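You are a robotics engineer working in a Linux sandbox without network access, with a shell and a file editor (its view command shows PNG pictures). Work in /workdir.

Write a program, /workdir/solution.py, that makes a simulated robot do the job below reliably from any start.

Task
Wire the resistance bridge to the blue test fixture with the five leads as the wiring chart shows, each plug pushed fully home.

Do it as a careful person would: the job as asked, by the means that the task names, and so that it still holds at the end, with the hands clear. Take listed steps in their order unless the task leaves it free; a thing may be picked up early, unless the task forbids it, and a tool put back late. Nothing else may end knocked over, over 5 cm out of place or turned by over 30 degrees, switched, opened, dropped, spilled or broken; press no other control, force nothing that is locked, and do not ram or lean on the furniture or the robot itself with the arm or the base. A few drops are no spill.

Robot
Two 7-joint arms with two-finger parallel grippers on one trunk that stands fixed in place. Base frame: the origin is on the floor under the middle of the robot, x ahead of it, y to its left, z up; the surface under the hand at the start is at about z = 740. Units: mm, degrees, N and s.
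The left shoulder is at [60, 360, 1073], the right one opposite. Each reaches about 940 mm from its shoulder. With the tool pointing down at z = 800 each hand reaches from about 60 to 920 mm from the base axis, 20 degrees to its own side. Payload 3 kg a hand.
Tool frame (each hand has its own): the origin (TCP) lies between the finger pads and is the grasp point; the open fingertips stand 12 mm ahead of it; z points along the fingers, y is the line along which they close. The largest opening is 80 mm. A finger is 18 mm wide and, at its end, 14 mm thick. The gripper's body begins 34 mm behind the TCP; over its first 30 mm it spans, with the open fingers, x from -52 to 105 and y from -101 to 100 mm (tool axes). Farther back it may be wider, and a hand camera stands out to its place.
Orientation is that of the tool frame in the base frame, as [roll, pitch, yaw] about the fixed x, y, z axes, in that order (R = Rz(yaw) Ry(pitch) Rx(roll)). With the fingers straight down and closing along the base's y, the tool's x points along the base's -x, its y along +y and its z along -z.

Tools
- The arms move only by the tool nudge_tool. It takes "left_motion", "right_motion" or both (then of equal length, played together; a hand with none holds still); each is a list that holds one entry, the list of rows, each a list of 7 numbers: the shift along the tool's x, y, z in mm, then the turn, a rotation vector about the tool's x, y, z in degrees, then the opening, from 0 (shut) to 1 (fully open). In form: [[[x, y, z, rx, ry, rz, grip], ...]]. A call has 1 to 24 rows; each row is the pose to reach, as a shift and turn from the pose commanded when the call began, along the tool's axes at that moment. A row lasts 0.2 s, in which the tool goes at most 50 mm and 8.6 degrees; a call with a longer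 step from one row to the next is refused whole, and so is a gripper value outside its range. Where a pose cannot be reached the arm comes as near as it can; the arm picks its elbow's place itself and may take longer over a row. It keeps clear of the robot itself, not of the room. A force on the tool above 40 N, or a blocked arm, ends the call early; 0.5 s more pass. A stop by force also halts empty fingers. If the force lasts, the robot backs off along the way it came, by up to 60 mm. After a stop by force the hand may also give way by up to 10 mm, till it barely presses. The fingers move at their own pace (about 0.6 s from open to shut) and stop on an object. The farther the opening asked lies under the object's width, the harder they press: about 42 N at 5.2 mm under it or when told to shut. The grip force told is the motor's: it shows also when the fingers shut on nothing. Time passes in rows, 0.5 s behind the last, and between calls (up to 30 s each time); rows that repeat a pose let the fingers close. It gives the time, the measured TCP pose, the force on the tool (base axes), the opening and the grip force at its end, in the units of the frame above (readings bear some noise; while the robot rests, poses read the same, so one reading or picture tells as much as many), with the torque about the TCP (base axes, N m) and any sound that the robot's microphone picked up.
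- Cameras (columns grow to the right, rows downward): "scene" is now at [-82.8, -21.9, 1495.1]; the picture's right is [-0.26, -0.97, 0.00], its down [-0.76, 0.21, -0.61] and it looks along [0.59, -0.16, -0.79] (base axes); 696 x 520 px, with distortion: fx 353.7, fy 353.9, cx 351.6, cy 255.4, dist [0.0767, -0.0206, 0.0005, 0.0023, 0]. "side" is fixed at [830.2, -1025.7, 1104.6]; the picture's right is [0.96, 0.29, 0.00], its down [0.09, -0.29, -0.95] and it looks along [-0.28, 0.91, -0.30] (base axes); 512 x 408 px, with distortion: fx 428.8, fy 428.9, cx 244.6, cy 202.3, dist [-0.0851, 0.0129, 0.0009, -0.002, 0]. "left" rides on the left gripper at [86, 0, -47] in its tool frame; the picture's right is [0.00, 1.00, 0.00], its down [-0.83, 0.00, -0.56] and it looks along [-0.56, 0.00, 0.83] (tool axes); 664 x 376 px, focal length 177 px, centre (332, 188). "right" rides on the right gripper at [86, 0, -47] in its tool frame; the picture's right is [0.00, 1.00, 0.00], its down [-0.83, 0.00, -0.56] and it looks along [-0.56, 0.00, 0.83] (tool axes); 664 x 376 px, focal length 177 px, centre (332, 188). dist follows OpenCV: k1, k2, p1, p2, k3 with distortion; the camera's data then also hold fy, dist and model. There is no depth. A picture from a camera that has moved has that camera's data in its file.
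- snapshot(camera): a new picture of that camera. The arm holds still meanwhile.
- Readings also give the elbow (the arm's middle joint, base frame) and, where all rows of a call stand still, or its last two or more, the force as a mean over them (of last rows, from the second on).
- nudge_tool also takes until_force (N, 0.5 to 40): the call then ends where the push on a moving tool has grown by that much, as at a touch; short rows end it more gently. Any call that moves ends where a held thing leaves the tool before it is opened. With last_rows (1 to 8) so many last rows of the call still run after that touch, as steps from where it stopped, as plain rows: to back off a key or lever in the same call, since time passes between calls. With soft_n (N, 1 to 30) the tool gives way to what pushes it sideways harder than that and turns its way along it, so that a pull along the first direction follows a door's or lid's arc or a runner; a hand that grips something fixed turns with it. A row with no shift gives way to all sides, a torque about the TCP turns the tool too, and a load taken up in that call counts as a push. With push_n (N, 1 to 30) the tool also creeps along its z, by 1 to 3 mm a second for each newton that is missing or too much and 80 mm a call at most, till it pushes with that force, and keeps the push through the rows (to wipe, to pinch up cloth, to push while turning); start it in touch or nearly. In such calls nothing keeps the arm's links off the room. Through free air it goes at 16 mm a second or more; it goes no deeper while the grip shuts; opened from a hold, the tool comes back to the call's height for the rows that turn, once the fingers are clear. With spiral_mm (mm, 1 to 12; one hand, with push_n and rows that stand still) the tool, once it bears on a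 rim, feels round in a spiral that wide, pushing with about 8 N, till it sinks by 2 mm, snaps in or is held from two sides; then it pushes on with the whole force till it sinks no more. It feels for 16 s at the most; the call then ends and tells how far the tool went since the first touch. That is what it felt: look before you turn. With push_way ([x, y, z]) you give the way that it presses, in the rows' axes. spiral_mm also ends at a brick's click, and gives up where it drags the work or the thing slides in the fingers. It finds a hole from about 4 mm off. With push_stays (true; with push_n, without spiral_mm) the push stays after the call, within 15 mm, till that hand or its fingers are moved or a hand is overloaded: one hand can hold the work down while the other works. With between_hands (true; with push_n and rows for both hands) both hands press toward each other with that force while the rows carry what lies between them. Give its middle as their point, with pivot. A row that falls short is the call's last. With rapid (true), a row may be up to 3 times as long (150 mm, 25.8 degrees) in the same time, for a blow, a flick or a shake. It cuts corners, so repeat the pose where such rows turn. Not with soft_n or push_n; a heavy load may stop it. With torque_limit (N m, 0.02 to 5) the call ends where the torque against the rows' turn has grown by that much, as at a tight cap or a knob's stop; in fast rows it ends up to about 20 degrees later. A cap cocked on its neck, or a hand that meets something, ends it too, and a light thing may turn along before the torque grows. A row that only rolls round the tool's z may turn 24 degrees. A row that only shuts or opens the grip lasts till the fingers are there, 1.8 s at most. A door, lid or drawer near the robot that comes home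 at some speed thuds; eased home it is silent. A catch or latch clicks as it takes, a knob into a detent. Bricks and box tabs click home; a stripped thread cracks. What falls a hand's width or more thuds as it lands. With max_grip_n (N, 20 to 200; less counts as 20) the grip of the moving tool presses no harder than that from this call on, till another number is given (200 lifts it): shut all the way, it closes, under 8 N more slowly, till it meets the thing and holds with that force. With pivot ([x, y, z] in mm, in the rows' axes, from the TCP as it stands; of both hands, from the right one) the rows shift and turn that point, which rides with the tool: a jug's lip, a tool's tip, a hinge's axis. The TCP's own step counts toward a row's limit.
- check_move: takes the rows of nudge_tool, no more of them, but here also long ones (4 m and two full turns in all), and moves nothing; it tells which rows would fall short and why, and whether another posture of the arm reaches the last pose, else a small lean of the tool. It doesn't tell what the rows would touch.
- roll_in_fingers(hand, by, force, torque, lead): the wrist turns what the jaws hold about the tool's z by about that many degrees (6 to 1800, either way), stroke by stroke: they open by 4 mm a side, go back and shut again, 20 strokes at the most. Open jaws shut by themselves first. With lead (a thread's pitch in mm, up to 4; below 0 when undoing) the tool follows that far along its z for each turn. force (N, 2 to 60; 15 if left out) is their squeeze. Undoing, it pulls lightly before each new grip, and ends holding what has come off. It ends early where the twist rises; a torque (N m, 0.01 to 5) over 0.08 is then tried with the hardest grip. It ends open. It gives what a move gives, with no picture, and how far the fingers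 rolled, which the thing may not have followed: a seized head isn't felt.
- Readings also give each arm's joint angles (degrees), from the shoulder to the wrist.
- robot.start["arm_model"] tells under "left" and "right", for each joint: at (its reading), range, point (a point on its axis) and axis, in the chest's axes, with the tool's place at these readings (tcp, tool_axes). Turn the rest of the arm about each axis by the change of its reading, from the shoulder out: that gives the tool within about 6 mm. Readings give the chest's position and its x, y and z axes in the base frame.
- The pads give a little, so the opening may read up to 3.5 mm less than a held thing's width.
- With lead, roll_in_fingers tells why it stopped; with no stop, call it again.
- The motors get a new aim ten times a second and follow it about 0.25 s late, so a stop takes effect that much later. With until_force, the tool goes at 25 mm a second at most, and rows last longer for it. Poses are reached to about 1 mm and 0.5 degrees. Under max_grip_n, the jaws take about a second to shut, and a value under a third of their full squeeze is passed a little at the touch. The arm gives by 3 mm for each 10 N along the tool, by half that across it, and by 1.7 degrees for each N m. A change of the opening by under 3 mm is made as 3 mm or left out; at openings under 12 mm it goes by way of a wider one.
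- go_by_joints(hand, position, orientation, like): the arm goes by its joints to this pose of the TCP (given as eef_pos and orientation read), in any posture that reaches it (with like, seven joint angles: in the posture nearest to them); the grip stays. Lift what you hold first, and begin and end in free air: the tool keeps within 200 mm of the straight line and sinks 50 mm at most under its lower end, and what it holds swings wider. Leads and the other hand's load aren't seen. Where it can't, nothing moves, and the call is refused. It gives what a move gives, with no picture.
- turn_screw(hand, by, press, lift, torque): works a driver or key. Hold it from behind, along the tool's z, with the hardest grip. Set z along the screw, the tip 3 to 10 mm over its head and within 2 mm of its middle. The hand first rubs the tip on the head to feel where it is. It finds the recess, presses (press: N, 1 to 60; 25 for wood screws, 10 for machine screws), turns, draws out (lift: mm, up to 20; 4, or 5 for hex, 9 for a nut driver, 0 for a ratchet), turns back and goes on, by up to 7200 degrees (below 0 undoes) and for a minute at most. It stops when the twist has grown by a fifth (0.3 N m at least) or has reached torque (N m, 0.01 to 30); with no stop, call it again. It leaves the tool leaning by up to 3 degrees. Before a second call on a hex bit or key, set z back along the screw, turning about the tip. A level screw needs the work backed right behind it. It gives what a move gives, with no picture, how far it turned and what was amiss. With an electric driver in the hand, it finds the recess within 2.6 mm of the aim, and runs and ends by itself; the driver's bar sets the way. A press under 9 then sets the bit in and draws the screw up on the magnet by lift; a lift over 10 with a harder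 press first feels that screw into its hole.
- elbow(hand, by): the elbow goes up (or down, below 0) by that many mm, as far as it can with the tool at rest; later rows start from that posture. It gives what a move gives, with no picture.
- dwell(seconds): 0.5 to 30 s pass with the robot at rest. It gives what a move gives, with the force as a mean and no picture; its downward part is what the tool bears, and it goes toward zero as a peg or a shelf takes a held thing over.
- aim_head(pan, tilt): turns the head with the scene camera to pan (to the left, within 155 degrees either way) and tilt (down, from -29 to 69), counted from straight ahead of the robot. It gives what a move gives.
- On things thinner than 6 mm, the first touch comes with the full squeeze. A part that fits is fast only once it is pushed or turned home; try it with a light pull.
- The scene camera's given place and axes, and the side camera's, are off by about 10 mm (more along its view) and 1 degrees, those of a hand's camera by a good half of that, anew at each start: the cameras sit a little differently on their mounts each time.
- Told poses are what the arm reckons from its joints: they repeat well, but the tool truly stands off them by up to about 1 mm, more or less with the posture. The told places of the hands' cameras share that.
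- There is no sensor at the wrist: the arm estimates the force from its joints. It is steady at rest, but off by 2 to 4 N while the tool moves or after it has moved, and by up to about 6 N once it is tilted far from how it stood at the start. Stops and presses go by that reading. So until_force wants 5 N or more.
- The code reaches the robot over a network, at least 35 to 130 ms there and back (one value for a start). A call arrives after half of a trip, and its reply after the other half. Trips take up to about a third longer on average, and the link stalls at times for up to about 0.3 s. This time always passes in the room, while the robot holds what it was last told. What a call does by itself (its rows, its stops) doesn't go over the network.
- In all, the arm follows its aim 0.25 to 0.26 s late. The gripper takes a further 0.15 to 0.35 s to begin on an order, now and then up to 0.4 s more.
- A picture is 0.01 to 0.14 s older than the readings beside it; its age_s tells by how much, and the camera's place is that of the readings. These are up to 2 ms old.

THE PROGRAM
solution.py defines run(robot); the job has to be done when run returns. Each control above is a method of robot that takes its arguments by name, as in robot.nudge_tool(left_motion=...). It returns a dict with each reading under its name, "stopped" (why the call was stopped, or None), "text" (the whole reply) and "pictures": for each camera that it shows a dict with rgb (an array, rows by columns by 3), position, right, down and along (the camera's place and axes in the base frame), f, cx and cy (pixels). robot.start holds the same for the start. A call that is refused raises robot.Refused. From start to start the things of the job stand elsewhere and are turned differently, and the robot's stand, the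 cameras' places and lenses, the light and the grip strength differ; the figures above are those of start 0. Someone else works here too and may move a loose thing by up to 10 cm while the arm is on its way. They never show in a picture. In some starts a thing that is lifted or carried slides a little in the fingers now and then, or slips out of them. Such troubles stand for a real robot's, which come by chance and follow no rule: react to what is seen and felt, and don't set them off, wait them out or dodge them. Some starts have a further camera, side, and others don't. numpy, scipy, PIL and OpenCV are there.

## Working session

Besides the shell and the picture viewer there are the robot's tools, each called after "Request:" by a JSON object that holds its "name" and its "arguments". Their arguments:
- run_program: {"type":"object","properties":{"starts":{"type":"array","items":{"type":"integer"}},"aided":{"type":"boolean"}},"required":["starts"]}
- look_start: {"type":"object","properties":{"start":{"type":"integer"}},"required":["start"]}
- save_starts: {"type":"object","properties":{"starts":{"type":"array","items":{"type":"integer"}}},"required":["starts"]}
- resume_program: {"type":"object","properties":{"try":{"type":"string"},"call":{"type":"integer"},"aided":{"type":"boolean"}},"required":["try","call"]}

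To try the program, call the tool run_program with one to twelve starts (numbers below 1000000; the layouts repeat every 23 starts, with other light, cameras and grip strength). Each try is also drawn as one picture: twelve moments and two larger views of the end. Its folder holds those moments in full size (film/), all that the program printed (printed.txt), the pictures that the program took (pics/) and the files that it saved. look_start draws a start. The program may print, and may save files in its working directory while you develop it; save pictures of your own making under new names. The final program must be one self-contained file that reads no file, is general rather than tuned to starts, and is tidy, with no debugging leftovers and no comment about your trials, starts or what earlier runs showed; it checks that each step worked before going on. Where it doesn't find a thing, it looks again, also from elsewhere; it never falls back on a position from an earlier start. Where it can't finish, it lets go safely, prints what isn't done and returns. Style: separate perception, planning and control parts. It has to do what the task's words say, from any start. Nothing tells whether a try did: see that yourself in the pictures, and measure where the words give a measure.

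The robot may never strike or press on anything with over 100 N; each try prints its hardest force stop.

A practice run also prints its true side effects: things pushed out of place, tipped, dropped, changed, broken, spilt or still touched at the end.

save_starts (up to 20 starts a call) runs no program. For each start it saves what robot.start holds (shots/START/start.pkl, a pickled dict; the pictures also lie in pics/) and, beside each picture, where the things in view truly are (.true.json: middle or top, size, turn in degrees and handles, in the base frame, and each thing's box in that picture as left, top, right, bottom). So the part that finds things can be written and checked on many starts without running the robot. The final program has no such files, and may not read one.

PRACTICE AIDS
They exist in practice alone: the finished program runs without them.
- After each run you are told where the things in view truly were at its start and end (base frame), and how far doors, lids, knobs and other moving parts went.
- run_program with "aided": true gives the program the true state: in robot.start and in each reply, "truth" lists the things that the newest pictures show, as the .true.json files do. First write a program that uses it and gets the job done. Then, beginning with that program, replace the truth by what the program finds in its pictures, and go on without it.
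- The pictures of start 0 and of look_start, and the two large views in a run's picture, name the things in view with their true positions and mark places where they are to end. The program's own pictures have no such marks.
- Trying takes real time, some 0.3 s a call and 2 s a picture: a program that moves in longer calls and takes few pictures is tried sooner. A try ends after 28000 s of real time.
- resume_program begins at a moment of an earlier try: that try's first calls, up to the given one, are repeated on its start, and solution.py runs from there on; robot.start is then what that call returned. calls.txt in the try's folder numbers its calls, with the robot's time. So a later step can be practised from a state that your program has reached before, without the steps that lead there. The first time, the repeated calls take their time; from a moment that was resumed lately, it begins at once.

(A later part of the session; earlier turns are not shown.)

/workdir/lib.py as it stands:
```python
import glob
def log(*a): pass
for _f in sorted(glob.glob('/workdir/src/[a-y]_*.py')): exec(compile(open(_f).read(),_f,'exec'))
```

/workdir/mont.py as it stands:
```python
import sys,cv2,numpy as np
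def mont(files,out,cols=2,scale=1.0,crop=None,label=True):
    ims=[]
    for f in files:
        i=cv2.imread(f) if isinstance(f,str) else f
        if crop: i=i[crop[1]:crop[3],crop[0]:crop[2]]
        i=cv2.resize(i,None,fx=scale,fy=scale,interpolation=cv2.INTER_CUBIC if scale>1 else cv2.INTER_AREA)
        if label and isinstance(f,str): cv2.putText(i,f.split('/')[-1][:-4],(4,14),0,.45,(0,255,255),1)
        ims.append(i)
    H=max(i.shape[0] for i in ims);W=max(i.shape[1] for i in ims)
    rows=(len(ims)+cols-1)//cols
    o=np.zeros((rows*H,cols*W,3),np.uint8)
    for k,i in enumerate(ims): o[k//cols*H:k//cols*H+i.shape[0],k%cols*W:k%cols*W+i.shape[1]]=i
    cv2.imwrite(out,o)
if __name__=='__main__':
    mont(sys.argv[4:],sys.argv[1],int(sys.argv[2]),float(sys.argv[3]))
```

```bash
cd /workdir && cat src/q_job.py src/d_print.py; cat dbg.py dbg2.py mk.sh sl.sh ed.py
```

```text
# =============================================================================
# Control: the job
# =============================================================================

PARKED = Pose(np.array([180.0, 650.0, 1100.0]), 0.0, 0.0)
MAX_ROUNDS, MAX_SETBACKS = 60, 10
EASY = 2.0


@dataclass
class End:
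    """One end of a lead, the socket that it is for, and how it has gone so far."""
    colour: str
    box: int
    index: int
    place: np.ndarray = None
    setbacks: int = 0
    failures: list = field(default_factory=list)
    at_socket: bool = False
    hemmed: bool = False

    def __str__(self):
        return f"the {self.colour} lead to socket {self.index + 1} of the {BOX_NAMES[self.box]}"


class Job:
    """Works through the ends of the leads, looking again before each action."""

    def __init__(self, robot):
        self.robot, self.arm = robot, Arm(robot, "right")
        self.scout = Scout(self.arm)
        self.bench = self.handler = None
        self.ends = []

    def prepare(self):
        Arm(self.robot, "left").go(PARKED)
        self.arm.take_posture()
        self.arm.opening = RELEASE_OPENING
        self.scout.survey()
        self.bench, self.handler = self.scout.bench, Handler(self.arm, self.scout)
        self.ends = [End(*end) for end in working_order(self.scout.chart())]
        self.find_ends(self.scout.overview())

    def is_done(self, end):
        return (end.box, end.index) in self.bench.plugged

    def partner(self, end):
        return next(other for other in self.ends if other.colour == end.colour and other is not end)

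    def find_ends(self, top):
        """Gives each open end its loose plug, the left one to the bridge; returns these by (colour, box)."""
        found, frame = {}, self.bench.frame
        for colour in COLOURS:
            boxes = sorted(end.box for end in self.ends if end.colour == colour and not self.is_done(end))
            plugs = find_plugs(top, colour, 5) if boxes else []
            plugs = likeliest_ends(top, [plug for plug in plugs if plug.score > PLAIN_PLUG[colour] - 0.1], len(boxes))
            plugs.sort(key=lambda plug: frame.local(plug.middle)[0])
            if len(plugs) == 1 and len(boxes) == 2 and frame.local(plugs[0].middle)[0] > 130:
                boxes = [FIXTURE]
            found.update({(colour, box): plug for box, plug in zip(boxes, plugs)})
        for end in self.ends:
            plug = found.get((end.colour, end.box))
            end.place = plug.middle if plug else None
        return found

    def plan(self, end):
        """Looks at the end's plug, and at the whole table if it can't simply be taken."""
        near = None
        if end.place is not None and not end.hemmed:
            near_top, near = self.scout.close_up(end.colour, end.place)
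            planner = Planner(self.bench, near_top, end.colour, end.box, end.failures)
            if near and planner.insertion(near, EASY):
                action = planner.insertion(self.scout.measure(near_top, near), EASY + 1)
                if action:
                    return action
        top = self.scout.overview()
        found = self.find_ends(top)
        plug = found.get((end.colour, end.box))
        if plug and not (near and np.linalg.norm(plug.middle - near.middle) < 8):
            near_top, near = self.scout.close_up(end.colour, plug.middle)
        plug = plug and near
        other = self.partner(end)
        if self.is_done(other):
            panel = self.bench.panels[other.box]
            start = Plug(end.colour, panel.point((other.index - 2) * SOCKET_PITCH, -25, PLUG_RADIUS), panel.heading)
        else:
            start = found.get((other.colour, other.box))
        cable = trace_cable(top, plug) if plug else start and cable_end(top, start)
        if cable is None:
            return None
        log('   plug', plug and (self.bench.frame.local(plug.middle)[:2], int(plug.heading), '%.2f' % plug.score))
        planner, limit = Planner(self.bench, top, end.colour, end.box, end.failures), 9.0 + 2 * end.setbacks
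        action = planner.best(plug, cable, limit, not end.hemmed)
        end.hemmed = False
        if action and action.kind == INSERT:
            action = planner.best(self.scout.measure(near_top, plug), cable, limit)
        return action

    def act(self, end, action):
        if action.kind == INSERT:
            self.handler.insert(action, end)
            self.bench.plugged[end.box, end.index] = end.colour
            return
        (self.handler.shift if action.kind == SHIFT else self.handler.rake)(action)
        if end.place is not None:
            end.place = end.place + action.end.position - action.pose.position
        end.setbacks += 0.5

    def work_on(self, end):
        """One action for this end; False if nothing can be done for it just now."""
        log(end, 't=%.0f' % self.arm.reply['time_s'])
        action = None
        try:
            if end.at_socket and self.scout.seated(end.box)[end.index] == end.colour:
                log('   reseat')
                self.handler.reseat(end, HOME_DEPTH - 4)
                self.bench.plugged[end.box, end.index] = end.colour
                return True
            end.at_socket = False
            action = self.plan(end)
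            if action is None:
                end.setbacks += 1
                return False
            log('  ', action.kind, '%.1f beh %d hd %d lean %d op %d' % (action.cost, action.behind, action.pose.heading, action.pose.lean, action.opening), self.bench.frame.local(action.pose.position)[:2], action.end and (self.bench.frame.local(action.end.position)[:2], int(action.end.heading)))
            self.act(end, action)
        except (Mishap, self.robot.Refused) as mishap:
            print(f"{end}: {mishap}")
            log('   MISHAP', mishap)
            self.handler.let_go()
            end.failures += [action.pose] if action else []
            end.hemmed = isinstance(mishap, Hemmed)
            end.setbacks += 1
        return True

    def inspect(self):
        """Looks at both panels, and forgets the plugs that are no longer in their sockets."""
        for box in (FIXTURE, BRIDGE):
            colours = self.scout.seated(box)
            log('inspect', box, colours)
            for index, colour in enumerate(colours):
                if colour is None:
                    self.bench.plugged.pop((box, index), None)

    def open_ends(self):
        return [end for end in self.ends if not self.is_done(end)]

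    def work(self):
        self.prepare()
        for _ in range(MAX_ROUNDS):
            if not self.open_ends():
                self.inspect()
            hopeful = [end for end in self.open_ends() if end.setbacks < MAX_SETBACKS]
            if not hopeful:
                break
            any(self.work_on(end) for end in hopeful)

    def leave(self):
        """Lets go, and takes the hand up out of the way."""
        if self.handler:
            self.handler.let_go()
            self.arm.go(Pose(self.bench.frame.point(130, -220, 300), unwound(self.bench.frame.heading), 0.0))


def run(robot):
    job = Job(robot)
    try:
        job.work()
    except (Unfinished, robot.Refused) as reason:
        print(f"Not done: {reason}")
    job.leave()
    for end in job.open_ends():
        print(f"Not done: {end}")

# =============================================================================
# Perception: the print on the panels, and the wiring chart
# =============================================================================

def blur_within(image, mask, sigma):
    weight = cv2.GaussianBlur(mask.astype(np.float32), (0, 0), sigma)
    return cv2.GaussianBlur(np.where(mask, image, 0).astype(np.float32), (0, 0), sigma) / (weight + 1e-4)


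def ink_of(grey, size):
    """How much darker than the paper around it each pixel is."""
    grey = cv2.GaussianBlur(np.nan_to_num(grey), (0, 0), 1.0) + 1.0
    return 1.0 - grey / cv2.morphologyEx(grey, cv2.MORPH_CLOSE, np.ones((size, size), np.uint8))


def lettering(ink):
    """The word in a patch of ink, brought to a standard size for comparison."""
    weights = ramp(ink, 0.35 * ink.max(), 0.6 * ink.max() + 1e-6) + 1e-9
    grids = []
    for axis, count in ((1, 20), (0, 48)):
        profile = weights.sum(axis=axis)
        first, last = np.interp([0.02, 0.98], np.cumsum(profile) / profile.sum(), np.arange(len(profile)) + 0.5)
        margin = (last - first) / count * 3
        grids.append(np.linspace(first - margin, last + margin, count))
    word = cv2.GaussianBlur(ndimage.map_coordinates(ink, np.meshgrid(*grids, indexing="ij"), order=1), (0, 0), 0.8)
    return (word - word.mean()).ravel() / (word.std() * np.sqrt(word.size) + 1e-6)


class Face:
    """The print on a panel: the sockets' labels, and a pattern to find the panel again by."""

    HALF_WIDTH = 108.0
    HEIGHTS = np.arange(27.0, 67.0)

    def __init__(self, view, panel, label_heights):
        self.pattern, _ = self.strip(view, panel, 0.0)
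        rights, heights = np.arange(-20.5, 20.6, 0.25), np.arange(*label_heights[::-1], -0.25)
        self.labels = [lettering(ink_of(view.sample(view.grey, panel.point(
            (index - 2) * SOCKET_PITCH + rights[None, :, None], 0.0, heights[:, None, None])), 31))
            for index in range(5)]

    def strip(self, view, panel, margin):
        """The fine detail of a panel's print, seen square on at 1 mm a pixel, and where it shows."""
        rights = np.arange(-self.HALF_WIDTH - margin, self.HALF_WIDTH + margin + 0.5)
        places = panel.point(rights[None, :, None], 0.0, self.HEIGHTS[:, None, None])
        rgb = np.nan_to_num(view.sample(view.rgb, places)) + 1.0
        plain = ~behind_hand(view, places) & (rgb.min(axis=-1) > 0.55 * rgb.max(axis=-1))
        grey = rgb.mean(axis=-1)
        detail = blur_within(grey, plain, 1.0) / (blur_within(grey, plain, 5.0) + 1.0) - 1.0
        return np.where(plain, np.clip(detail, -0.3, 0.3), 0.0).astype(np.float32), plain.astype(np.float32)

    def uncovered(self, plugged):
        """The part of the pattern that plugs in these sockets leave in view."""
        sockets = np.round(np.arange(-self.HALF_WIDTH, self.HALF_WIDTH + 0.5) / SOCKET_PITCH).clip(-2, 2) + 2
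        return ~(np.isin(sockets, plugged) & (self.HEIGHTS[:, None] < SOCKET_HEIGHT + 11))

    def match(self, view, panel, margin, uncovered):
        """The panel shifted along its row to where the pattern fits best, after the score."""
        strip, plain = self.strip(view, panel, margin)
        pattern = self.pattern * uncovered
        overlap, seen, own = (cv2.matchTemplate(image, weights, cv2.TM_CCORR)[0] for image, weights in (
            (strip, pattern), (strip ** 2, uncovered.astype(np.float32)), (plain, pattern ** 2)))
        floor = 0.1 * (pattern ** 2).sum()
        scores = overlap / np.sqrt((seen + floor) * (own + floor))
        scores -= 0.04 * ramp(np.abs(np.arange(len(scores)) - margin), 15, 30)
        peak = int(np.argmax(scores[1:-1])) + 1
        before, top, after = scores[peak - 1:peak + 2]
        shift = peak - margin + np.clip((before - after) / (2 * (before - 2 * top + after) - 1e-9), -1, 1)
        return float(top), Panel(panel.middle + shift * panel.right, panel.heading)

    def locate(self, view, panel, reach, plugged):
        """The score and pose of the best match within about that many mm before or behind the known pose."""
        step, count, margin, uncovered = 3.5, int(reach / 3.5), 110, self.uncovered(plugged)
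        while step > 0.4:
            trials = [Panel(panel.middle + depth * step * panel.inward, panel.heading + twist * step * 0.7)
                      for depth in range(-count, count + 1) for twist in range(-min(count, 8), min(count, 8) + 1)]
            score, panel = max((self.match(view, trial, margin, uncovered) for trial in trials),
                               key=lambda pair: pair[0])
            step, count, margin = step / 2, 1, 8
        return score, panel


def chart_bars(rgb, colour):
    """The ends of each possible bar of this colour on light paper; its thin middle may not show."""
    labels, _ = ndimage.label(colour_shares(rgb)[colour] > 0.2)
    paper, pieces, bars = rgb.min(axis=-1), [], []
    for label, (rows, columns) in enumerate(ndimage.find_objects(labels), 1):
        around = paper[max(rows.start - 6, 0):rows.stop + 6, max(columns.start - 6, 0):columns.stop + 6]
        if (labels[rows, columns] == label).sum() > 30 and np.median(around) > 0.75 * np.percentile(paper, 80):
            pieces.append(np.argwhere(labels == label))
    for pair in itertools.combinations_with_replacement(pieces, 2):
        rows, columns = np.concatenate(pair).T
        if max(45, 2.5 * np.ptp(rows)) < np.ptp(columns) < 150:
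            ends = np.array([columns.min() - 0.5, columns.max() + 0.5])
            bars.append(np.column_stack([ends, np.polyval(np.polyfit(columns, rows, 1), ends)]))
    return bars[:5]


def chart_frame(rgb):
    """The chart's colours from the top down, and the map from (share of a bar, row) to pixels."""
    bright, fits = COLOURS[:4], []
    for bars in itertools.product(*(chart_bars(rgb, colour) for colour in bright)):
        order = np.argsort([bar[:, 1].mean() for bar in bars])
        pixels = np.concatenate([bars[k] for k in order])
        for black in range(5):
            places = np.array([[end, row] for row in range(5) if row != black for end in (0, 1)], float)
            frame = cv2.findHomography(places, pixels)[0]
            if frame is None:
                continue
            error = np.abs(cv2.perspectiveTransform(places[None], frame)[0] - pixels).max()
            column, row = cv2.perspectiveTransform(np.array([[[0.1, black], [0.9, black]]]), frame)[0].T
            shade = ndimage.map_coordinates(rgb.max(axis=-1), [row, column], order=1, cval=255).max()
            names = [bright[k] for k in order]
            if error < 2.5:
                fits.append((shade + 20 * error, names[:black] + ["black"] + names[black:], frame))
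    return min(fits, key=lambda fit: fit[0])[1:] if fits else (None, None)


def read_chart(view, bench, faces):
    """For each colour its socket on the bridge and on the fixture; None if that isn't plain."""
    upright = cv2.GaussianBlur(view.rgb[::-1, ::-1] / bench.white.astype(np.float32), (0, 0), 0.6)
    colours, frame = chart_frame(upright)
    if colours is None:
        return None
    sockets = []
    for face, shares in zip(faces, (np.linspace(-0.76, -0.04, 180), np.linspace(1.06, 1.44, 110))):
        words = []
        for row in range(5):
            places = np.stack(np.meshgrid(shares, np.linspace(row - 0.48, row + 0.48, 60)), axis=-1)
            pixels = cv2.perspectiveTransform(places, frame).astype(np.float32)
            words.append(lettering(ink_of(cv2.remap(upright.mean(axis=-1), pixels, None, cv2.INTER_CUBIC), 51)))
        likeness = np.array(words) @ np.array(face.labels).T
        ranked = sorted(itertools.permutations(range(5)), key=lambda order: -likeness[range(5), order].sum())
        best, second = likeness[range(5), ranked[0]], likeness[range(5), ranked[1]]
        if best.min() < 0.7 or best.sum() - second.sum() < 0.1:
            return None
        sockets.append(ranked[0])
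    return dict(zip(colours, zip(*sockets)))

# ---- development helpers ----
import pickle,time,sys
LOG=open('log.txt','w')
def log(*a):
    with np.printoptions(precision=1,suppress=True,linewidth=200): print(*a,file=LOG,flush=True)
def truth(r):
    T=r.get('truth',[]); return T['things'] if isinstance(T,dict) else T
def true_plugs(robot,col,cams=('scene',)):
    T=[]
    for c in cams:
        try: T+=[t for t in truth(robot.snapshot(camera=c)) if t not in T]
        except Exception as e: pass
    P=[t for t in T if t['name']==col+' banana plug']; L=[t for t in T if t['name']==col+' test lead']
    out=[]
    for t in P:
        c=np.array(t['centre']); hd=t.get('yaw',0)+90
        if L:
            e=min(np.array(L[0]['corners']),key=lambda e:np.linalg.norm(e-c))
            if direction(hd)@(c-e)<0: hd+=180
        out.append((c,wrap(hd),t.get('tilt')))
    out.sort(key=lambda a:a[0]@direction(-45))
    return out
PICS=[]
def _picture(self):
    r=self.robot.snapshot(camera=self.side); p=r['pictures'][self.side]
    PICS.append(dict(truth=truth(r),opening=self.opening,t=self.reply['time_s'],by=[sys._getframe(k).f_code.co_name for k in (2,3)],pic={k:(cv2.imencode('.png',v)[1] if k=='rgb' else v) for k,v in p.items()}))
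    with open('pics.pkl','ab') as f: pickle.dump(PICS[-1],f)
    return p
Arm.picture=_picture
# ---- development wrappers ----
_survey=Scout.survey
def survey(self):
    _survey(self); pickle.dump((self.mount.turn,self.mount.shift,[(p.middle,p.heading) for p in self.bench.panels],self.bench.white,len(PICS)),open('cal.pkl','wb'))
    log('mount',self.mount.turn,self.mount.shift,[(p.middle,round(float(p.heading),1)) for p in self.bench.panels])
Scout.survey=survey
_work_on=Job.work_on
def work_on(self,end):
    log('#',len(PICS),'call',CALLS[0],end=None) if 0 else LOG.write('#p%d c%d '%(len(PICS),CALLS[0])); return _work_on(self,end)
Job.work_on=work_on
CALLS=[0]
_run=run
class Counted:
    def __init__(s,r): s.r=r
    def __getattr__(s,k):
        v=getattr(s.r,k)
        if k in('start','Refused'): return v
        def f(**kw): CALLS[0]+=1; return v(**kw)
        return f
def run(robot):
    t=time.time(); _run(Counted(robot)); log('END wall %.0f'%(time.time()-t))
_inspect=Job.inspect
def inspect(self):
    _inspect(self)
    for box in (0,1): self.scout.look(self.bench.panels[box],(-35,-45,185),90,-10)
Job.inspect=inspect
#!/bin/bash
cat src/[a-y]_*.py dbg.py "$@" > solution.py
#!/bin/bash
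# short log
grep -vE '^      (push|posture)|^    down' runs/$1/log.txt | cut -c1-110 | sed -E 's/the (.*) lead to socket (.) of the (.).* t=/\1 \3\2 t=/; s/array//g; s/ False//; s/ None//; s/  +/ /g; s/\[ /[/g; s/(took [0-9.]+) \[.* (.*)\]/\1 z\2/; s/it sank and bears a/sank/; s/(rock \S+) \[\S+ (\S+) \S+ ?\] \S+/\1:\2/; s/(measure .*) \[.*/\1/; s/s far as the arm can: //; s/beh 10 //; s/ op [0-9]+//; s/ aim .*//; s/[()]//g' | tr '\n' '|' | sed 's/|#/\n#/g; s/| /|/g; s/ |/|/g'; echo
def sub(f,a,b,n=1):
    f='src/'+f; s=open(f).read(); assert a in s,(f,a); open(f,'w').write(s.replace(a,b,n))
def between(f,a,b,new):
    f='src/'+f; s=open(f).read(); i=s.index(a); j=s.index(b,i) if b else len(s); open(f,'w').write(s[:i]+new+s[j:])
```

```bash
cd /workdir && ./sl.sh 018_start109; echo; cat runs/018_start109/printed.txt | head -40
```

```text
mount [-0.1 -0.6 -0.2] [-1.5 -0.9 6.9] [[590.9, -5.8, 780. ], 44.9, [783. , -183.8, 780. ]
#p12 c29 black b5 t=38|plug [-146.8, -151.2], 136, '0.81'|measure 0.81 -> 0.85 dip -4.7 lift 1.1|insert 0.6 beh 13 hd 136 lean 26 [-133.3 -151. ]|took 11.5 z0.5|follow 0 0.69 [0.5 0. ] 0.0|enter 0.0 [-0. 6.8 0.2]|rock 2.5:13.8|rock -2.5:15.9|rock 5.0:17.3 SNAP
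#p20 c77 yellow f1 t=108|measure 0.91 -> 0.91 dip -1.2 lift 0.9|insert 1.1 hd -22 lean 26 [340.5 -92.9]|took 11.9 z0.7|follow 1 0.85 [-0.9 0.9] -0.3|enter 0.0 [-0.7 8.2 -0.1]|rock 2.5:15.|rock -2.5:15.5|rock 5.0:15.8|rock -5.0:17.1|rock 0.0:18.1 
#p23 c122 blue b4 t=182|measure 0.88 -> 0.88 dip -1.2 lift 1.3|insert 0.0 hd 118 lean 26 [-28.2 -230.9]|took 11.9 z0.4|follow 0 0.88 [0.5 -0.4] -0.3|enter 0.0 [0.5 12.1 0.1]
#p26 c151 red f2 t=232|measure 0.90 -> 0.90 dip -1.8 lift 0.2|insert 0.0 hd -48 lean 26 [396.7 -212.1]|took 11.5 z0.6|follow 1 0.87 [-0.7 1.8] -0.3|enter 0.0 [-0.5 7.7 -0.2]|rock 2.5:15.|rock -2.5:16.2|rock 5.0:17.2|rock -5.0:18.9|rock 0.0:20.6 SNAP
#p29 c197 green b3 t=306|plug [-160.8, 42.4], 125, '0.89'|shift 3.5 beh -5 hd -54 lean 12 [-165.7 43.2] [-145.2, -131.8], -11|took 11.5 z0.6
#p34 c223 green b3 t=360|plug [-126.7, -131.2], -152, '0.87'|SHORT w 14 row 14: joint 7 at its end 1 is at the shoulder; short by 11.0 mm and 7.0 degrees [-55.4|measure 0.87 -> 0.88 dip -0.5 lift 2.1|insert 2.2 hd 187 lean 26 [-123.5 -121.3]|took 11.9 z0.7|follow 0 0.80 [1.6 -0.4] 0.0|enter 0.0 [-1. 7.8 0.2]
#p41 c270 blue f3 t=445|measure 0.90 -> 0.89 dip -1.8 lift 0.9|insert 0.0 hd -22 lean 26 [405.3 -166.9]|took 11.5 z0.7|follow 1 0.83 [-0.8 0.9] -0.3|enter 0.0 [0.3 12. 0.1]
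#p44 c299 yellow b2 t=497|measure 0.88 -> 0.85 dip -1.2 lift 1.3|insert 0.0 hd 92 lean 26 [-82.1 -132.7]|took 11.5 z0.6|follow 0 0.79 [-0.4 0. ] 0.0|enter 0.0 [-1.1 12.9 -0.1]|rock 2.5:16.2|rock -2.5:16.8|rock 5.0:17.2|rock -5.0:19.1|rock 0.0:19.6|left in [22.5 22.4 -0.3]|MISHAP the plug didn't go home
#p47 c344 yellow b2 t=567|follow 0 0.65 [-1.4 6.1] -1.2|reseat
#p48 c364 black f4 t=599|measure 0.86 -> 0.86 dip -6.5 lift -2.1|insert 0.0 hd -5 lean 26 [306.6 -155. ]|took 11.9 z0.5|follow 1 0.65 [-1. 1.3] 0.0|enter 0.0 [-0.5 12.2 -0.3]
#p51 c392 red b1 t=658|measure 0.87 -> 0.86 dip -1.2 lift 0.7|insert 0.0 hd 97 lean 26 [-34.3 -198. ]|took 11.5 z0.4|follow 0 0.81 [0.6 0.9] 0.0|enter 0.0 [0.1 12.4 -0.1]|rock 2.5:16.5|rock -2.5:17.3|rock 5.0:20.1|rock -5.0:21.2|rock 0.0:21.8|left in [24.1 23.3 0.2]|MISHAP the plug didn't go home
#p54 c437 red b1 t=727|follow 0 0.67 [-1.4 3.6] -2.1|reseat
#p55 c453 green f5 t=748|plug [157., -11.], -61, '0.54'
#p61 c466 green f5 t=765|plug [156.1, -10.4], -61, '0.55'
#p67 c478 green f5 t=781|plug [156.2, -10.1], -60, '0.56'|rake 11.8 beh 398 hd 44 lean 26 [-232. 76.9] [-232., -135.], 44|raked [0. -0.6 0.1] [0.8 2.1 2.3]
#p73 c501 green f5 t=824|plug [156.7, -9.9], -60, '0.57'|rake 11.8 beh 398 hd 44 lean 26 [-226.1 91.4] [-226.1, -135. ], 44|raked [0.3 0. -0.2] [1. 0.6 1.5]
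#p79 c523 green f5 t=868|plug [156.4, -11. ], -61, '0.56'|rake 11.8 beh 398 hd 44 lean 26 [-236. 60.9] [-236., -135.], 44|raked [-0.8 0.6 0.7] [0.1 2.2 2.1]
#p85 c544 green f5 t=911|plug [155.2, -9.8], -57, '0.56'|rake 11.8 beh 398 hd 44 lean 26 [-224.3 123.8] [-224.3, -135. ], 44|raked [0.6 -0.2 0.4] [0.5 1.9 1.3]
#p91 c566 green f5 t=958|plug [157. , -10.3], -60, '0.57'|rake 11.8 beh 398 hd 44 lean 26 [-233. 71.3] [-233., -135.], 44|raked [0.1 -0.1 0.2] [0.7 1.8 2. ]
#p97 c589 green f5 t=1003|plug [155.5, -9.9], -58, '0.56'|rake 12.2 beh 418 hd 44 lean 26 [-224.8 179. ] [-224.8, -135. ], 44|raked [0.2 0.1 0.1] [0.5 3.3 1.6]
#p103 c611 green f5 t=1050|plug [156.8, -10.1], -60, '0.56'|rake 11.8 beh 398 hd 44 lean 26 [-226.3 90.4] [-226.3, -135. ], 44|raked [-0.6 0.8 0.5] [0.8 2.7 1.3]
#p109 c633 green f5 t=1093|plug [156.7, -10.2], -60, '0.57'|rake 11.8 beh 398 hd 44 lean 26 [-228.7 85. ] [-228.7, -135. ], 44|raked [0.5 -0.1 0.5] [1.2 1.7 2.2]
#p115 c655 green f5 t=1136|plug [157.1, -10.6], -61, '0.56'|rake 11.8 beh 398 hd 44 lean 26 [-230.3 79.3] [-230.3, -135. ], 44|raked [-0.7 -0.4 -0.6] [3. 6.2 5.8]
#p121 c677 green f5 t=1178|plug [155.5, -10.2], -60, '0.56'|rake 11.8 beh 398 hd 44 lean 26 [-234.7 70.3] [-234.7, -135. ], 44|raked [-0.6 0.4 -0.3] [1.3 1.6 0.5]
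#p127 c699 green f5 t=1221|plug [157.1, -10.4], -61, '0.57'|rake 11.8 beh 398 hd 44 lean 26 [-230. 79.2] [-230., -135.], 44|raked [0.6 0.3 0.7] [1. 1.7 1.1]
#p133 c721 green f5 t=1263|plug [156., -10.], -60, '0.56'|rake 11.8 beh 398 hd 44 lean 26 [-224.2 96.8] [-224.2, -135. ], 44|raked [-0.4 0.8 -0.4] [1.3 3.5 2.5]
#p139 c745 green f5 t=1308|plug [157.1, -10.3], -60, '0.57'|rake 11.8 beh 398 hd 44 lean 26 [-228.6 83.9] [-228.6, -135. ], 44|raked [0.3 -0.2 0.3] [0. 1.7 2. ]
#p145 c767 green f5 t=1351|plug [156.1, -10.5], -61, '0.57'|rake 11.8 beh 398 hd 44 lean 26 [-226.1 92.9] [-226.1, -135. ], 44|raked [-0.1 0.3 0.7] [1.1 2.2 1.9]
#p151 c791 green f5 t=1395|plug [156.2, -9.8], -60, '0.57'|rake 11.8 beh 398 hd 44 lean 26 [-223.8 97.1] [-223.8, -135. ], 44|raked [-0.5 -0. 1.1] [1.1 1.8 0.9]
#p157 c813 green f5 t=1440|plug [156.2, -9.2], -57, '0.55'|rake 11.8 beh 398 hd 44 lean 26 [-234. 70.9] [-234., -135.], 44|raked [0.1 0.2 0.3] [1. 1.8 1.8]|END wall 1936|

the yellow lead to socket 2 of the bridge: the plug didn't go home
the red lead to socket 1 of the bridge: the plug didn't go home
Not done: the green lead to socket 5 of the fixture
```

```bash
cd /workdir && ./sl.sh 018_start95; echo; ./sl.sh 018_start114; cat tl.py t23.py t24.py
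```

```text
mount [-0. -0. -0.] [0.3 4.8 -6.9] [[626.5, 100.4, 780.5], 45.0, [781.4, -94.5, 780.5], 41.
#p12 c30 black b5 t=40|plug [-48.6, -37.5], 136, '0.82'|rake 6.9 beh 38 hd 45 lean 26 [-10.1 -30.3] [-10.1, -85. ], 45|raked [34.2 34.6 -0.5] [-3.2 -0.9 1. ] stopped in row 3 right hand: the force on the tool changed by as|MISHAP the lead is caught
#p17 c48 black b5 t=71|plug|rake 7.1 beh 38 hd 45 lean 26 [-29. -42.5] [-29., -135.], 45|raked [-0.1 0.8 0.2] [-1.2 -0.1 4.1]
#p23 c68 black b5 t=106|plug [-44. , -142.5], 146, '0.85'|shift 4.7 beh 58 hd 149 lean 0 [13.4 -131.6] [12.8, -122.2], 125|took 2.9 z
#p29 c95 black b5 t=152|measure 0.88 -> 0.89 dip -8.1 lift -0.9|insert 0.0 hd 122 lean 26 [-34.8 -114.1]|took 12.0 z0.2|follow 0 0.71 [0.1 0.4] 0.0|enter 0.0 [0.6 12. 0. ]|rock 2.5:14.2|rock -2.5:16. 
#p32 c127 yellow f1 t=204|plug [347.1, -98.2], -41, '0.91'|rake 4.1 hd 45 lean 26 [337.2 -84.2] [337.2, -135. ], 45|raked [-0.3 0.8 -0.8] [0.5 -0.4 1.5]
#p37 c144 yellow f1 t=233|plug [348.8, -145. ], -55, '0.91'|measure 0.91 -> 0.91 dip -2.3 lift 0.7|insert 3.8 hd -45 lean 26 [339.4 -143.3]|MISHAP a finger stands on another lead
#p43 c165 yellow f1 t=266|plug [349.4, -144.8], -55, '0.91'|shift 6.1 beh 2 hd 124 lean 0 [347.5 -144.4] [337.1, -176.5], 121|took 11.7 z4.2
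#p48 c192 yellow f1 t=314|plug [339.9, -175.4], -59, '0.91'|measure 0.91 -> 0.91 dip 1.1 lift 1.1|insert 3.7 hd -59 lean 23 [330.6 -172.9]|MISHAP a finger stands on another lead
#p54 c214 yellow f1 t=348|plug [340.1, -175.5], -59, '0.91'|shift 4.6 beh -20 hd 120 lean 0 [359.4 -180.6] [350.6, -180.8], 124|took 2.9 z2.1
#p59 c241 yellow f1 t=395|plug [330.6, -176.4], -55, '0.91'|measure 0.91 -> 0.91 dip 0.5 lift 0.7|insert 3.2 hd -65 lean 14 [321.3 -174.6]|MISHAP a finger stands on another lead
#p65 c263 yellow f1 t=429|plug [331.3, -176.3], -55, '0.91'|shift 4.3 beh -5 hd -55 lean 0 [336.2 -177.2] [327.9, -186. ], -56|took 11.7 z4.1
#p70 c289 yellow f1 t=481|measure 0.91 -> 0.91 dip -1.8 lift 0.7|insert 1.6 beh 7 hd -55 lean 26 [315.8 -183.5]|took 12.0 z0.2|follow 1 0.87 [-0.2 -0. ] 0.0|enter 0.0 [0. 5.5 0.2]|spiral [-0.1 12.1 -0.5] sank|rock 2.5:14.3 
#p73 c324 blue b4 t=551|measure 0.84 -> 0.85 dip -1.8 lift -0.1|insert 0.0 hd 138 lean 26 [-112.8 -239.8]|took 11.7 z|follow 0 0.83 [0. 0.] 0.0|enter 0.0 [0.3 12.7 0.1]
#p76 c349 red f2 t=598|measure 0.90 -> 0.90 dip -1.8 lift 0.9|insert 0.0 hd -44 lean 26 [466. -150.5]|took 11.7 z0.2|follow 1 0.87 [-0.5 0.4] -0.3|enter 0.0 [-0.1 7.1 -0.2]|rock 2.5:16. SNAP
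#p79 c385 green b3 t=659|measure 0.85 -> 0.85 dip -1.8 lift 0.5|insert 1.1 beh 7 hd 106 lean 26 [-139.2 -114.8]|took 16.4 z-0.1|width 16.4 [-139.3 -115.8 14.6]|MISHAP no single plug is between the fingers
#p81 c397 green b3 t=684|measure 0.86 -> 0.86 dip -1.1 lift 0.3|insert 1.2 hd 94 lean 26 [-137.6 -112.8]|took 16.4 z0.3|width 16.4 [-137. -112.5 15. ]|MISHAP no single plug is between the fingers
#p83 c410 green b3 t=708|measure 0.84 -> 0.85 dip -0.7 lift 0.4|insert 0.8 hd 122 lean 26 [-138.5 -109.1]|took 15.9 z0.1|width 15.9 [-138.8 -109.3 14.8]|MISHAP no single plug is between the fingers
#p85 c424 green b3 t=734|measure 0.87 -> 0.87 dip -1.2 lift 0.5|insert 1.6 hd 119 lean 26 [-137.4 -104.5]|took 15.9 z0.2|width 15.9 [-136.9 -103.9 14.9]|MISHAP no single plug is between the fingers
#p87 c437 green b3 t=758|measure 0.85 -> 0.86 dip -1.8 lift 0.8|insert 2.2 hd 108 lean 26 [-136.4 -100.9]|took 15.6 z|width 15.6 [-135.7 -100.6 14.7]|MISHAP no single plug is between the fingers
#p89 c449 green b3 t=783|measure 0.85 -> 0.85 dip -0.5 lift 0.5|insert 1.2 hd 91 lean 26 [-136.3 -97. ]|took 12.2 z|follow 0 0.80 [-0. 0.4] 0.0|enter 0.0 [-0. 8.6 0.1]|rock 2.5:15.1|rock -2.5:16.6|rock 5.0:18. SNAP
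#p92 c484 blue f3 t=839|measure 0.91 -> 0.91 dip -0.7 lift -1.3|insert 0.0 hd -11 lean 26 [302.4 -219.3]|took 12.2 z0.1|follow 1 0.79 [-0.4 0.4] -0.3|enter 0.0 [-0.3 7.6 0.1]|rock 2.5:14.8|rock -2.5:16.|rock 5.0:17.7 SNAP
#p96 c520 yellow b2 t=899|measure 0.85 -> 0.84 dip -2.3 lift -1.0|insert 0.0 hd 86 lean 26 [-111.7 -140.5]|took 11.7 z-0.2|follow 0 0.79 [-0.2 0. ] 0.0|enter 0.0 [0.3 10.2 0.3]
#p100 c555 black f4 t=953|plug [368. , -36.3], 12, '0.73'|shift 5.4 beh 78 hd 17 lean 20 [327.7 -103.6] [350.3, -153.9], -32|took 2.6 z0.2
#p106 c579 black f4 t=1000|measure 0.95 -> 0.94 dip -6.3 lift -1.6|insert 0.0 hd -30 lean 26 [417.3 -138.5]|took 12.0 z0.3|follow 1 0.60 [-0.3 0.9] 0.0|enter 0.0 [-0.2 6.9 -0.2]
#p110 c620 red b1 t=1074|plug [10.4, -196.1], 131, '0.78'|measure 0.78 -> 0.82 dip -1.8 lift 0.2|insert 5.9 hd 131 lean 26 [20.4 -196.5]|MISHAP a finger stands on another lead
#p116 c639 red b1 t=1104|plug [9.5, -196.2], 130, '0.79'|shift 6.2 hd 130 lean 0 [19.5 -197.1] [12.3, -148.7], 113|took 11.7 z4.1
#p121 c664 red b1 t=1148|measure 0.90 -> 0.89 dip -8.8 lift 4.2|insert 0.0 hd 111 lean 32 [11. -150.8]|took 12.0 z0.5|follow 0 0.81 [-0.2 0. ] 0.3|enter 0.0 [0.1 0.9 -0.5]|spiral [0.3 13.2 -4.1] sank|rock -6.2:12.4|rock -3.7:13.9|rock -8.7:15.2|rock -1.2:17.5|rock -11.2:19.7|rock -6.2:21.1 SNAP
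#p124 c703 green f5 t=1214|plug [287.9, -76.4], -16, '0.76'|shift 5.9 beh 98 hd -11 lean 20 [206.1 -130.7] [216.5, -185.7], -44|took 2.6 z0.2
#p129 c728 green f5 t=1261|plug [249.4, -91.8], 26, '0.66'|measure 0.66 -> 0.70 dip -3.0 lift 1.5|insert 5.6 hd 25 lean 26 [246.9 -99.9]|took 12.0 z|follow 1 0.81 [-0.3 0.4] 0.3|enter 0.0 [0.4 1.7 -0.2]|spiral [-0.3 13. -1. ]|rock -1.5:13.|rock 1.0:18.4|rock -4.0:20.2|rock 3.5:21.9|rock -6.5:24.6|rock -1.5:24.9|left in [19.3 22.7 0.1]|MISHAP the plug didn't go home
#p137 c783 green f5 t=1361|follow 1 0.75 [-0.2 3.5] 0.6|reseat|follow 1 0.82 [-0.3 -0.4] 0.0|inspect 1 ['yellow', 'red', 'blue', 'black', 'blue']|follow 0 0.79 [-3.7 5.4] -1.8|inspect 0 ['red', 'yellow', 'green', 'blue', 'black']|END wall 2578|

mount [0.4 0.1 -0.4] [-1.7 -0.8 1.9] [[662.3, 64.8, 779.5], 44.6, [809.7, -129.9, 779.5]
#p12 c30 black b5 t=38|measure 0.81 -> 0.84 dip -5.8 lift -0.8|insert 0.0 hd 136 lean 26 [-105.3 -148.3]|took 11.6 z0.3|follow 0 0.70 [-0. -0.9] -0.3|enter 0.0 [-1.4 5.9 -0.1]|spiral [-1.1 11.9 -0.2] sank|rock 2.5:13.1|rock -2.5:13.4|rock 5.0:14.|rock -5.0:14.4|rock 0.0:16.2 
#p15 c72 yellow f1 t=107|plug [366.6, -103.8], -46, '0.91'|rake 5.0 hd 74 lean 26 [344.1 -82. ] [374.7, -135. ], 74|raked [-0.3 0.3 -0.3] [-0.2 1.5 0.6]
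#p20 c91 yellow f1 t=139|measure 0.90 -> 0.89 dip -1.8 lift -1.8|insert 0.0 hd -47 lean 26 [383.6 -149.7]|took 11.8 z0.2|follow 1 0.86 [-0.3 0.4] -0.3|enter 0.0 [-0.4 7.4 0.4]
#p23 c124 blue b4 t=194|plug [-162.5, -218.4], 136, '0.88'|shift 3.8 beh -20 hd -44 lean 0 [-182.5 -218.8] [-167.8, -138.1], -65|took 2.8 z0.5
#p28 c147 blue b4 t=239|measure 0.83 -> 0.84 dip 0.5 lift -1.6|insert 0.0 hd 105 lean 23 [-146.1 -148.4]|took 11.8 z0.3|follow 0 0.86 [0. 0.] 0.0|enter 0.0 [0. 9. -0.5]|rock 2.5:16.|rock -2.5:17.8 SNAP
#p31 c184 red f2 t=298|plug [350., -177.], -46, '0.89'|shift 2.2 beh -5 hd -46 lean 0 [354.9 -177. ] [360. , -201.6], -52|took 0.0 z13.1|MISHAP the fingers shut on nothing
#p36 c201 red f2 t=326|measure 0.90 -> 0.89 dip -1.1 lift -1.1|insert 1.5 beh 7 hd -46 lean 26 [344.1 -175.4]|MISHAP a finger stands on another lead
#p38 c214 red f2 t=352|plug [349.6, -174.9], -46, '0.89'|shift 2.2 beh -5 hd 133 lean 0 [354.6 -175. ] [360. , -185.2], 131|took 11.9 z0.3
#p43 c242 red f2 t=398|measure 0.91 -> 0.88 dip -1.8 lift -2.4|insert 0.0 hd -56 lean 26 [349.1 -183.5]|took 11.8 z0.2|follow 1 0.85 [0.3 -1.3] 0.0|enter 0.0 [-0.1 7. 0.3]
#p46 c280 green b3 t=456|plug [-77.6, -33.5], 133, '0.87'|rake 5.7 beh 38 hd -135 lean -46 [-39.1 -27.2] [-39.1, -110. ], -135|SHORT ar as the arm can: row 13 row 13: the arm is stretched; short by 11.0 mm and 7.0 degrees [-148.3|SHORT row 1 row 1: the arm is stretched; short by 6.0 mm and 3.0 degrees [-149.4|MISHAP the rows must be a list of 1 to 24 entries
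#p51 c296 green b3 t=477|plug [-77. , -34.1], 133, '0.87'|rake 5.6 hd -135 lean -46 [-67. -17.7] [-67., -110.], -135|SHORT ar as the arm can: row 13 row 13: the arm is stretched; short by 11.0 mm and 7.0 degrees [-147.7|SHORT row 1 row 1: the arm is stretched; short by 6.0 mm and 4.0 degrees [-147.7|MISHAP the rows must be a list of 1 to 24 entries
#p56 c312 green b3 t=500|plug [-76.9, -33.6], 133, '0.88'|rake 6.0 beh 58 hd -135 lean -46 [-18.4 -26.8] [-18.4, -110. ], -135|SHORT far as the arm can: row 12 row 12: the arm is stretched; short by 5.0 mm and 3.0 degrees [-149.2|SHORT row 1 row 1: the arm is stretched; short by 8.0 mm and 5.0 degrees [-148.8|MISHAP the rows must be a list of 1 to 24 entries
#p61 c327 green b3 t=521|plug [-77.7, -33.5], 133, '0.87'|rake 7.2 beh 38 hd -135 lean -46 [-39.2 -26.3] [-39.2, -110. ], -135|SHORT ar as the arm can: row 13 row 13: the arm is stretched; short by 11.0 mm and 7.0 degrees [-148.6|SHORT row 1 row 1: the arm is stretched; short by 6.0 mm and 4.0 degrees [-149.1|MISHAP the rows must be a list of 1 to 24 entries
#p66 c343 green b3 t=541|plug [-78. , -33.5], 133, '0.87'|rake 7.5 beh 58 hd -135 lean -46 [-19.5 -27.1] [-19.5, -110. ], -135|SHORT far as the arm can: row 12 row 12: the arm is stretched; short by 6.0 mm and 3.0 degrees [-147.8|SHORT row 1 row 1: the arm is stretched; short by 8.0 mm and 5.0 degrees [-147.9|MISHAP the rows must be a list of 1 to 24 entries
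#p71 c359 green b3 t=562|plug [-77.8, -33.8], 133, '0.86'|rake 6.9 beh 58 hd -150 lean -46 [-16. -22.5] [-39.4, -110. ], -150|SHORT ar as the arm can: row 12 row 12: the arm is stretched; short by 10.0 mm and 7.0 degrees [-150.2|SHORT row 1 row 1: the arm is stretched; short by 9.0 mm and 6.0 degrees [-149.9|MISHAP the rows must be a list of 1 to 24 entries
#p76 c375 green b3 t=582|plug [-76.5, -33.6], 133, '0.86'|shift 7.3 beh -20 hd 163 lean -46 [-96.5 -33.1] [-105. , -112.2], 132|took 3.0 z0.7
#p81 c399 green b3 t=625|measure 0.87 -> 0.88 dip -0.5 lift -1.9|insert 0.0 hd 134 lean 26 [-73.1 -113.3]|took 11.8 z0.6|follow 0 0.79 [-0.2 2.6] 0.6|enter 0.0 [0.2 6.8 -0.3]|rock 2.5:13.5|rock -2.5:14.1|rock 5.0:14.3|rock -5.0:14.7|rock 0.0:16.1 
#p84 c441 blue f3 t=688|measure 0.91 -> 0.90 dip -0.5 lift -3.0|insert 0.0 hd -18 lean 26 [294.7 -214.6]|took 11.6 z0.2|follow 1 0.81 [0.6 -0. ] 0.0|enter 0.0 [0.2 12.5 -0.2]
#p87 c472 yellow b2 t=740|measure 0.83 -> 0.85 dip -1.2 lift -0.3|insert 0.1 hd 105 lean 26 [-28.1 -132.7]|took 11.8 z0.4|follow 0 0.85 [-0.2 0.9] 0.3|enter 0.0 [-0.3 12. -1.6]|rock -2.3:11.9 
#p90 c503 black f4 t=787|measure 0.92 -> 0.90 dip -7.0 lift -4.0|insert 0.0 hd -22 lean 26 [348.2 -153. ]|took 11.8 z0.2|follow 1 0.62 [0.1 1.3] 0.3|enter 0.0 [0.3 6.7 0.1]|rock 2.5:13.7|rock -2.5:14.2|rock 5.0:14.5|rock -5.0:16.1|rock 0.0:16.7 
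#p93 c548 red b1 t=866|measure 0.86 -> 0.87 dip -1.8 lift -0.2|insert 0.0 hd 126 lean 26 [-81.2 -169.7]|took 11.8 z0.3|follow 0 0.81 [0. 0.4] 0.0|enter 0.0 [-0.2 7.4 -0.3]
#p96 c583 green f5 t=919|plug [348.8, -40.2], -27, '0.89'
#p102 c595 green f5 t=931|plug [350.5, -40.9], -27, '0.90'|shift 9.5 beh 238 hd -19 lean 0 [138.4 -146.4] [127.1, -188.3], -47|took 2.3 z0.5
#p107 c619 green f5 t=977|plug [314.8, -47. ], -2, '0.86'|rake 9.3 beh 78 hd -105 lean -46 [251.6 -90.2] [277.4, -135. ], -105|raked [0.1 0.7 -1.1] [0.2 3.9 1.7]
#p112 c643 green f5 t=1017|SHORT row 9 row 9: joint 1 at its end 1 is at the shoulder; short by 1.0 mm and 3.0 degrees [-164.5|MISHAP the rows must be a list of 1 to 24 entries
#p112 c647 green f5 t=1021|SHORT row 2 row 2: joint 1 at its end 1 is at the shoulder; short by 2.0 mm and 5.0 degrees [-163.6|SHORT row 1 row 1: joint 1 at its end 1 is at the shoulder; short by 3.0 mm and 7.0 degrees [-163.3|SHORT row 1 row 1: the arm is stretched; short by 5.0 mm and 7.0 degrees [-161.7|SHORT row 1 row 1: the arm is stretched; short by 6.0 mm and 7.0 degrees [-162.|SHORT row 1 row 1: the arm is stretched; short by 2.0 mm and 6.0 degrees [-160.3|SHORT row 1 row 1: joint 1 at its end 1 is at the shoulder; short by 3.0 mm and 4.0 degrees [-161.1|plug|shift 7.0 beh 158 hd 49 lean 0 [-10.3 -91.8] [-30. , -104.4], 14|took 0.0 z6.2|MISHAP the fingers shut on nothing
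#p118 c676 green f5 t=1059|plug [335.3, -83. ], 0, '0.89'|measure 0.89 -> 0.80 dip -4.2 lift -2.3|insert 2.0 hd 28 lean 28 [329.8 -88.8]|took 11.8 z0.6|follow 1 0.82 [2.9 2.2] 0.9|enter 0.0 [-0.7 4.5 0.2]|spiral [0.5 19.5 -1.1] sank True|follow 1 0.83 [0.3 1.3] 0.3|inspect 1 ['yellow', 'red', 'blue', 'black', 'green']|follow 0 0.75 [-2.4 -0.9] 0.0|inspect 0 ['red', 'yellow', 'green', 'blue', 'black']|END wall 2081|
from lib import *
from views import *
from mont import mont
import pickle,sys,time
np.set_printoptions(precision=1,suppress=True,linewidth=200)
cal=pickle.load(open('cal.pkl','rb'))
def setup(n):
    S=views(n); m=Mount(*cal[n][:2]); P=[Panel(*p) for p in cal[n][2]]; b=Bench(P[0],P)
    v=View(S['over']['pic'],m)
    G=P[0].point(np.arange(-150,400,5.)[None,:,None],np.arange(-250,-60,5.)[:,None,None],0)
    mat=np.nanmedian(v.sample(v.rgb,G).reshape(-1,3),axis=0); b.white=mat/mat.mean()
    return S,m,b
BGR=dict(red=(0,0,255),yellow=(0,220,255),green=(0,200,0),blue=(255,80,0),black=(160,160,160),pin=(255,255,255))
def draw(top,plugs=(),paths=()):
    im=sum(top.lead_mask(c)[...,None]*np.array(BGR[c])*.8 for c in COLOURS)+(~top.seen)[...,None]*np.array([50,0,50])
    im=np.clip(im,0,255).astype(np.uint8)
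    for p in plugs:
        a,b=top.pixels(p.along(-17.5)),top.pixels(p.along(28.5)); cv2.line(im,tuple(np.round(a).astype(int)),tuple(np.round(b).astype(int)),(255,0,255),1)
    for p in paths:
        for q in top.pixels(p): cv2.circle(im,tuple(np.round(q).astype(int)),1,(255,255,255),-1)
    return im[::-1].copy()
import glob
def pics(run):
    out=[]
    with open(run+'/pics.pkl','rb') as f:
        while True:
            try: p=pickle.load(f)
            except EOFError: return out
            p['pic']['rgb']=cv2.imdecode(p['pic']['rgb'],cv2.IMREAD_UNCHANGED); out.append(p)
def setup2(run):
    t,s,P,w,k=pickle.load(open(run+'/cal.pkl','rb'))[:5]; m=Mount(t,s); P=[Panel(*p) for p in P]; b=Bench(P[0],P,w)
    R=pics(run); V=[View(p['pic'],m,p['opening']) for p in R]
    return R,V,b,k
def upright(v): return cv2.cvtColor(v.rgb[::-1,::-1].astype(np.uint8),cv2.COLOR_RGB2BGR)
from tl import *
run=sys.argv[1]; R,V,b,k=setup2('runs/'+run)
ims=[]
for i in map(int,sys.argv[2:]):
    top=TopView(V[i:i+4],b,(-230,-290),(560,90),1.0)
    rgb=np.zeros(top.places.shape,np.float32); near=np.full(top.seen.shape,np.inf)
    for v in V[i:i+4]:
        d=np.where(behind_hand(v,top.places),np.inf,np.linalg.norm(top.places-v.position,axis=-1))
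        rgb=np.where((d<near)[...,None],np.nan_to_num(v.sample(v.rgb,top.places)),rgb); near=np.minimum(near,d)
    ims.append(rgb[::-1,:,::-1].astype(np.uint8))
cv2.imwrite('v/a.png',np.vstack(ims))
from tl import *
for run in sys.argv[1:]:
    R,V,b,k=setup2('runs/'+run); last={}
    for i,p in enumerate(R):
        for t in p['truth']:
            if t['name'] in('test fixture','resistance bridge'):
                c=b.frame.local(np.array(t['centre']))
                if t['name'] not in last or np.linalg.norm(c-last[t['name']])>2.5:
                    print(i,'t=%.0f'%p['t'],p['by'],t['name'],c,t.get('yaw'),t.get('tilt')); last[t['name']]=c
    print()
```

```bash
cd /workdir && python t23.py 018_start109 8 29 56 && ls runs/018_start109 runs/018_start109/film | head -40
```

```text
runs/018_start109:
cal.pkl
calls.txt
film
film.png
log.txt
pics
pics.pkl
printed.txt
solution.py

runs/018_start109/film:
00_0s.png
01_51s.png
02_101s.png
03_143s.png
04_225s.png
05_346s.png
06_536s.png
07_698s.png
08_865s.png
09_1010s.png
10_1246s.png
11_1488s.png
```

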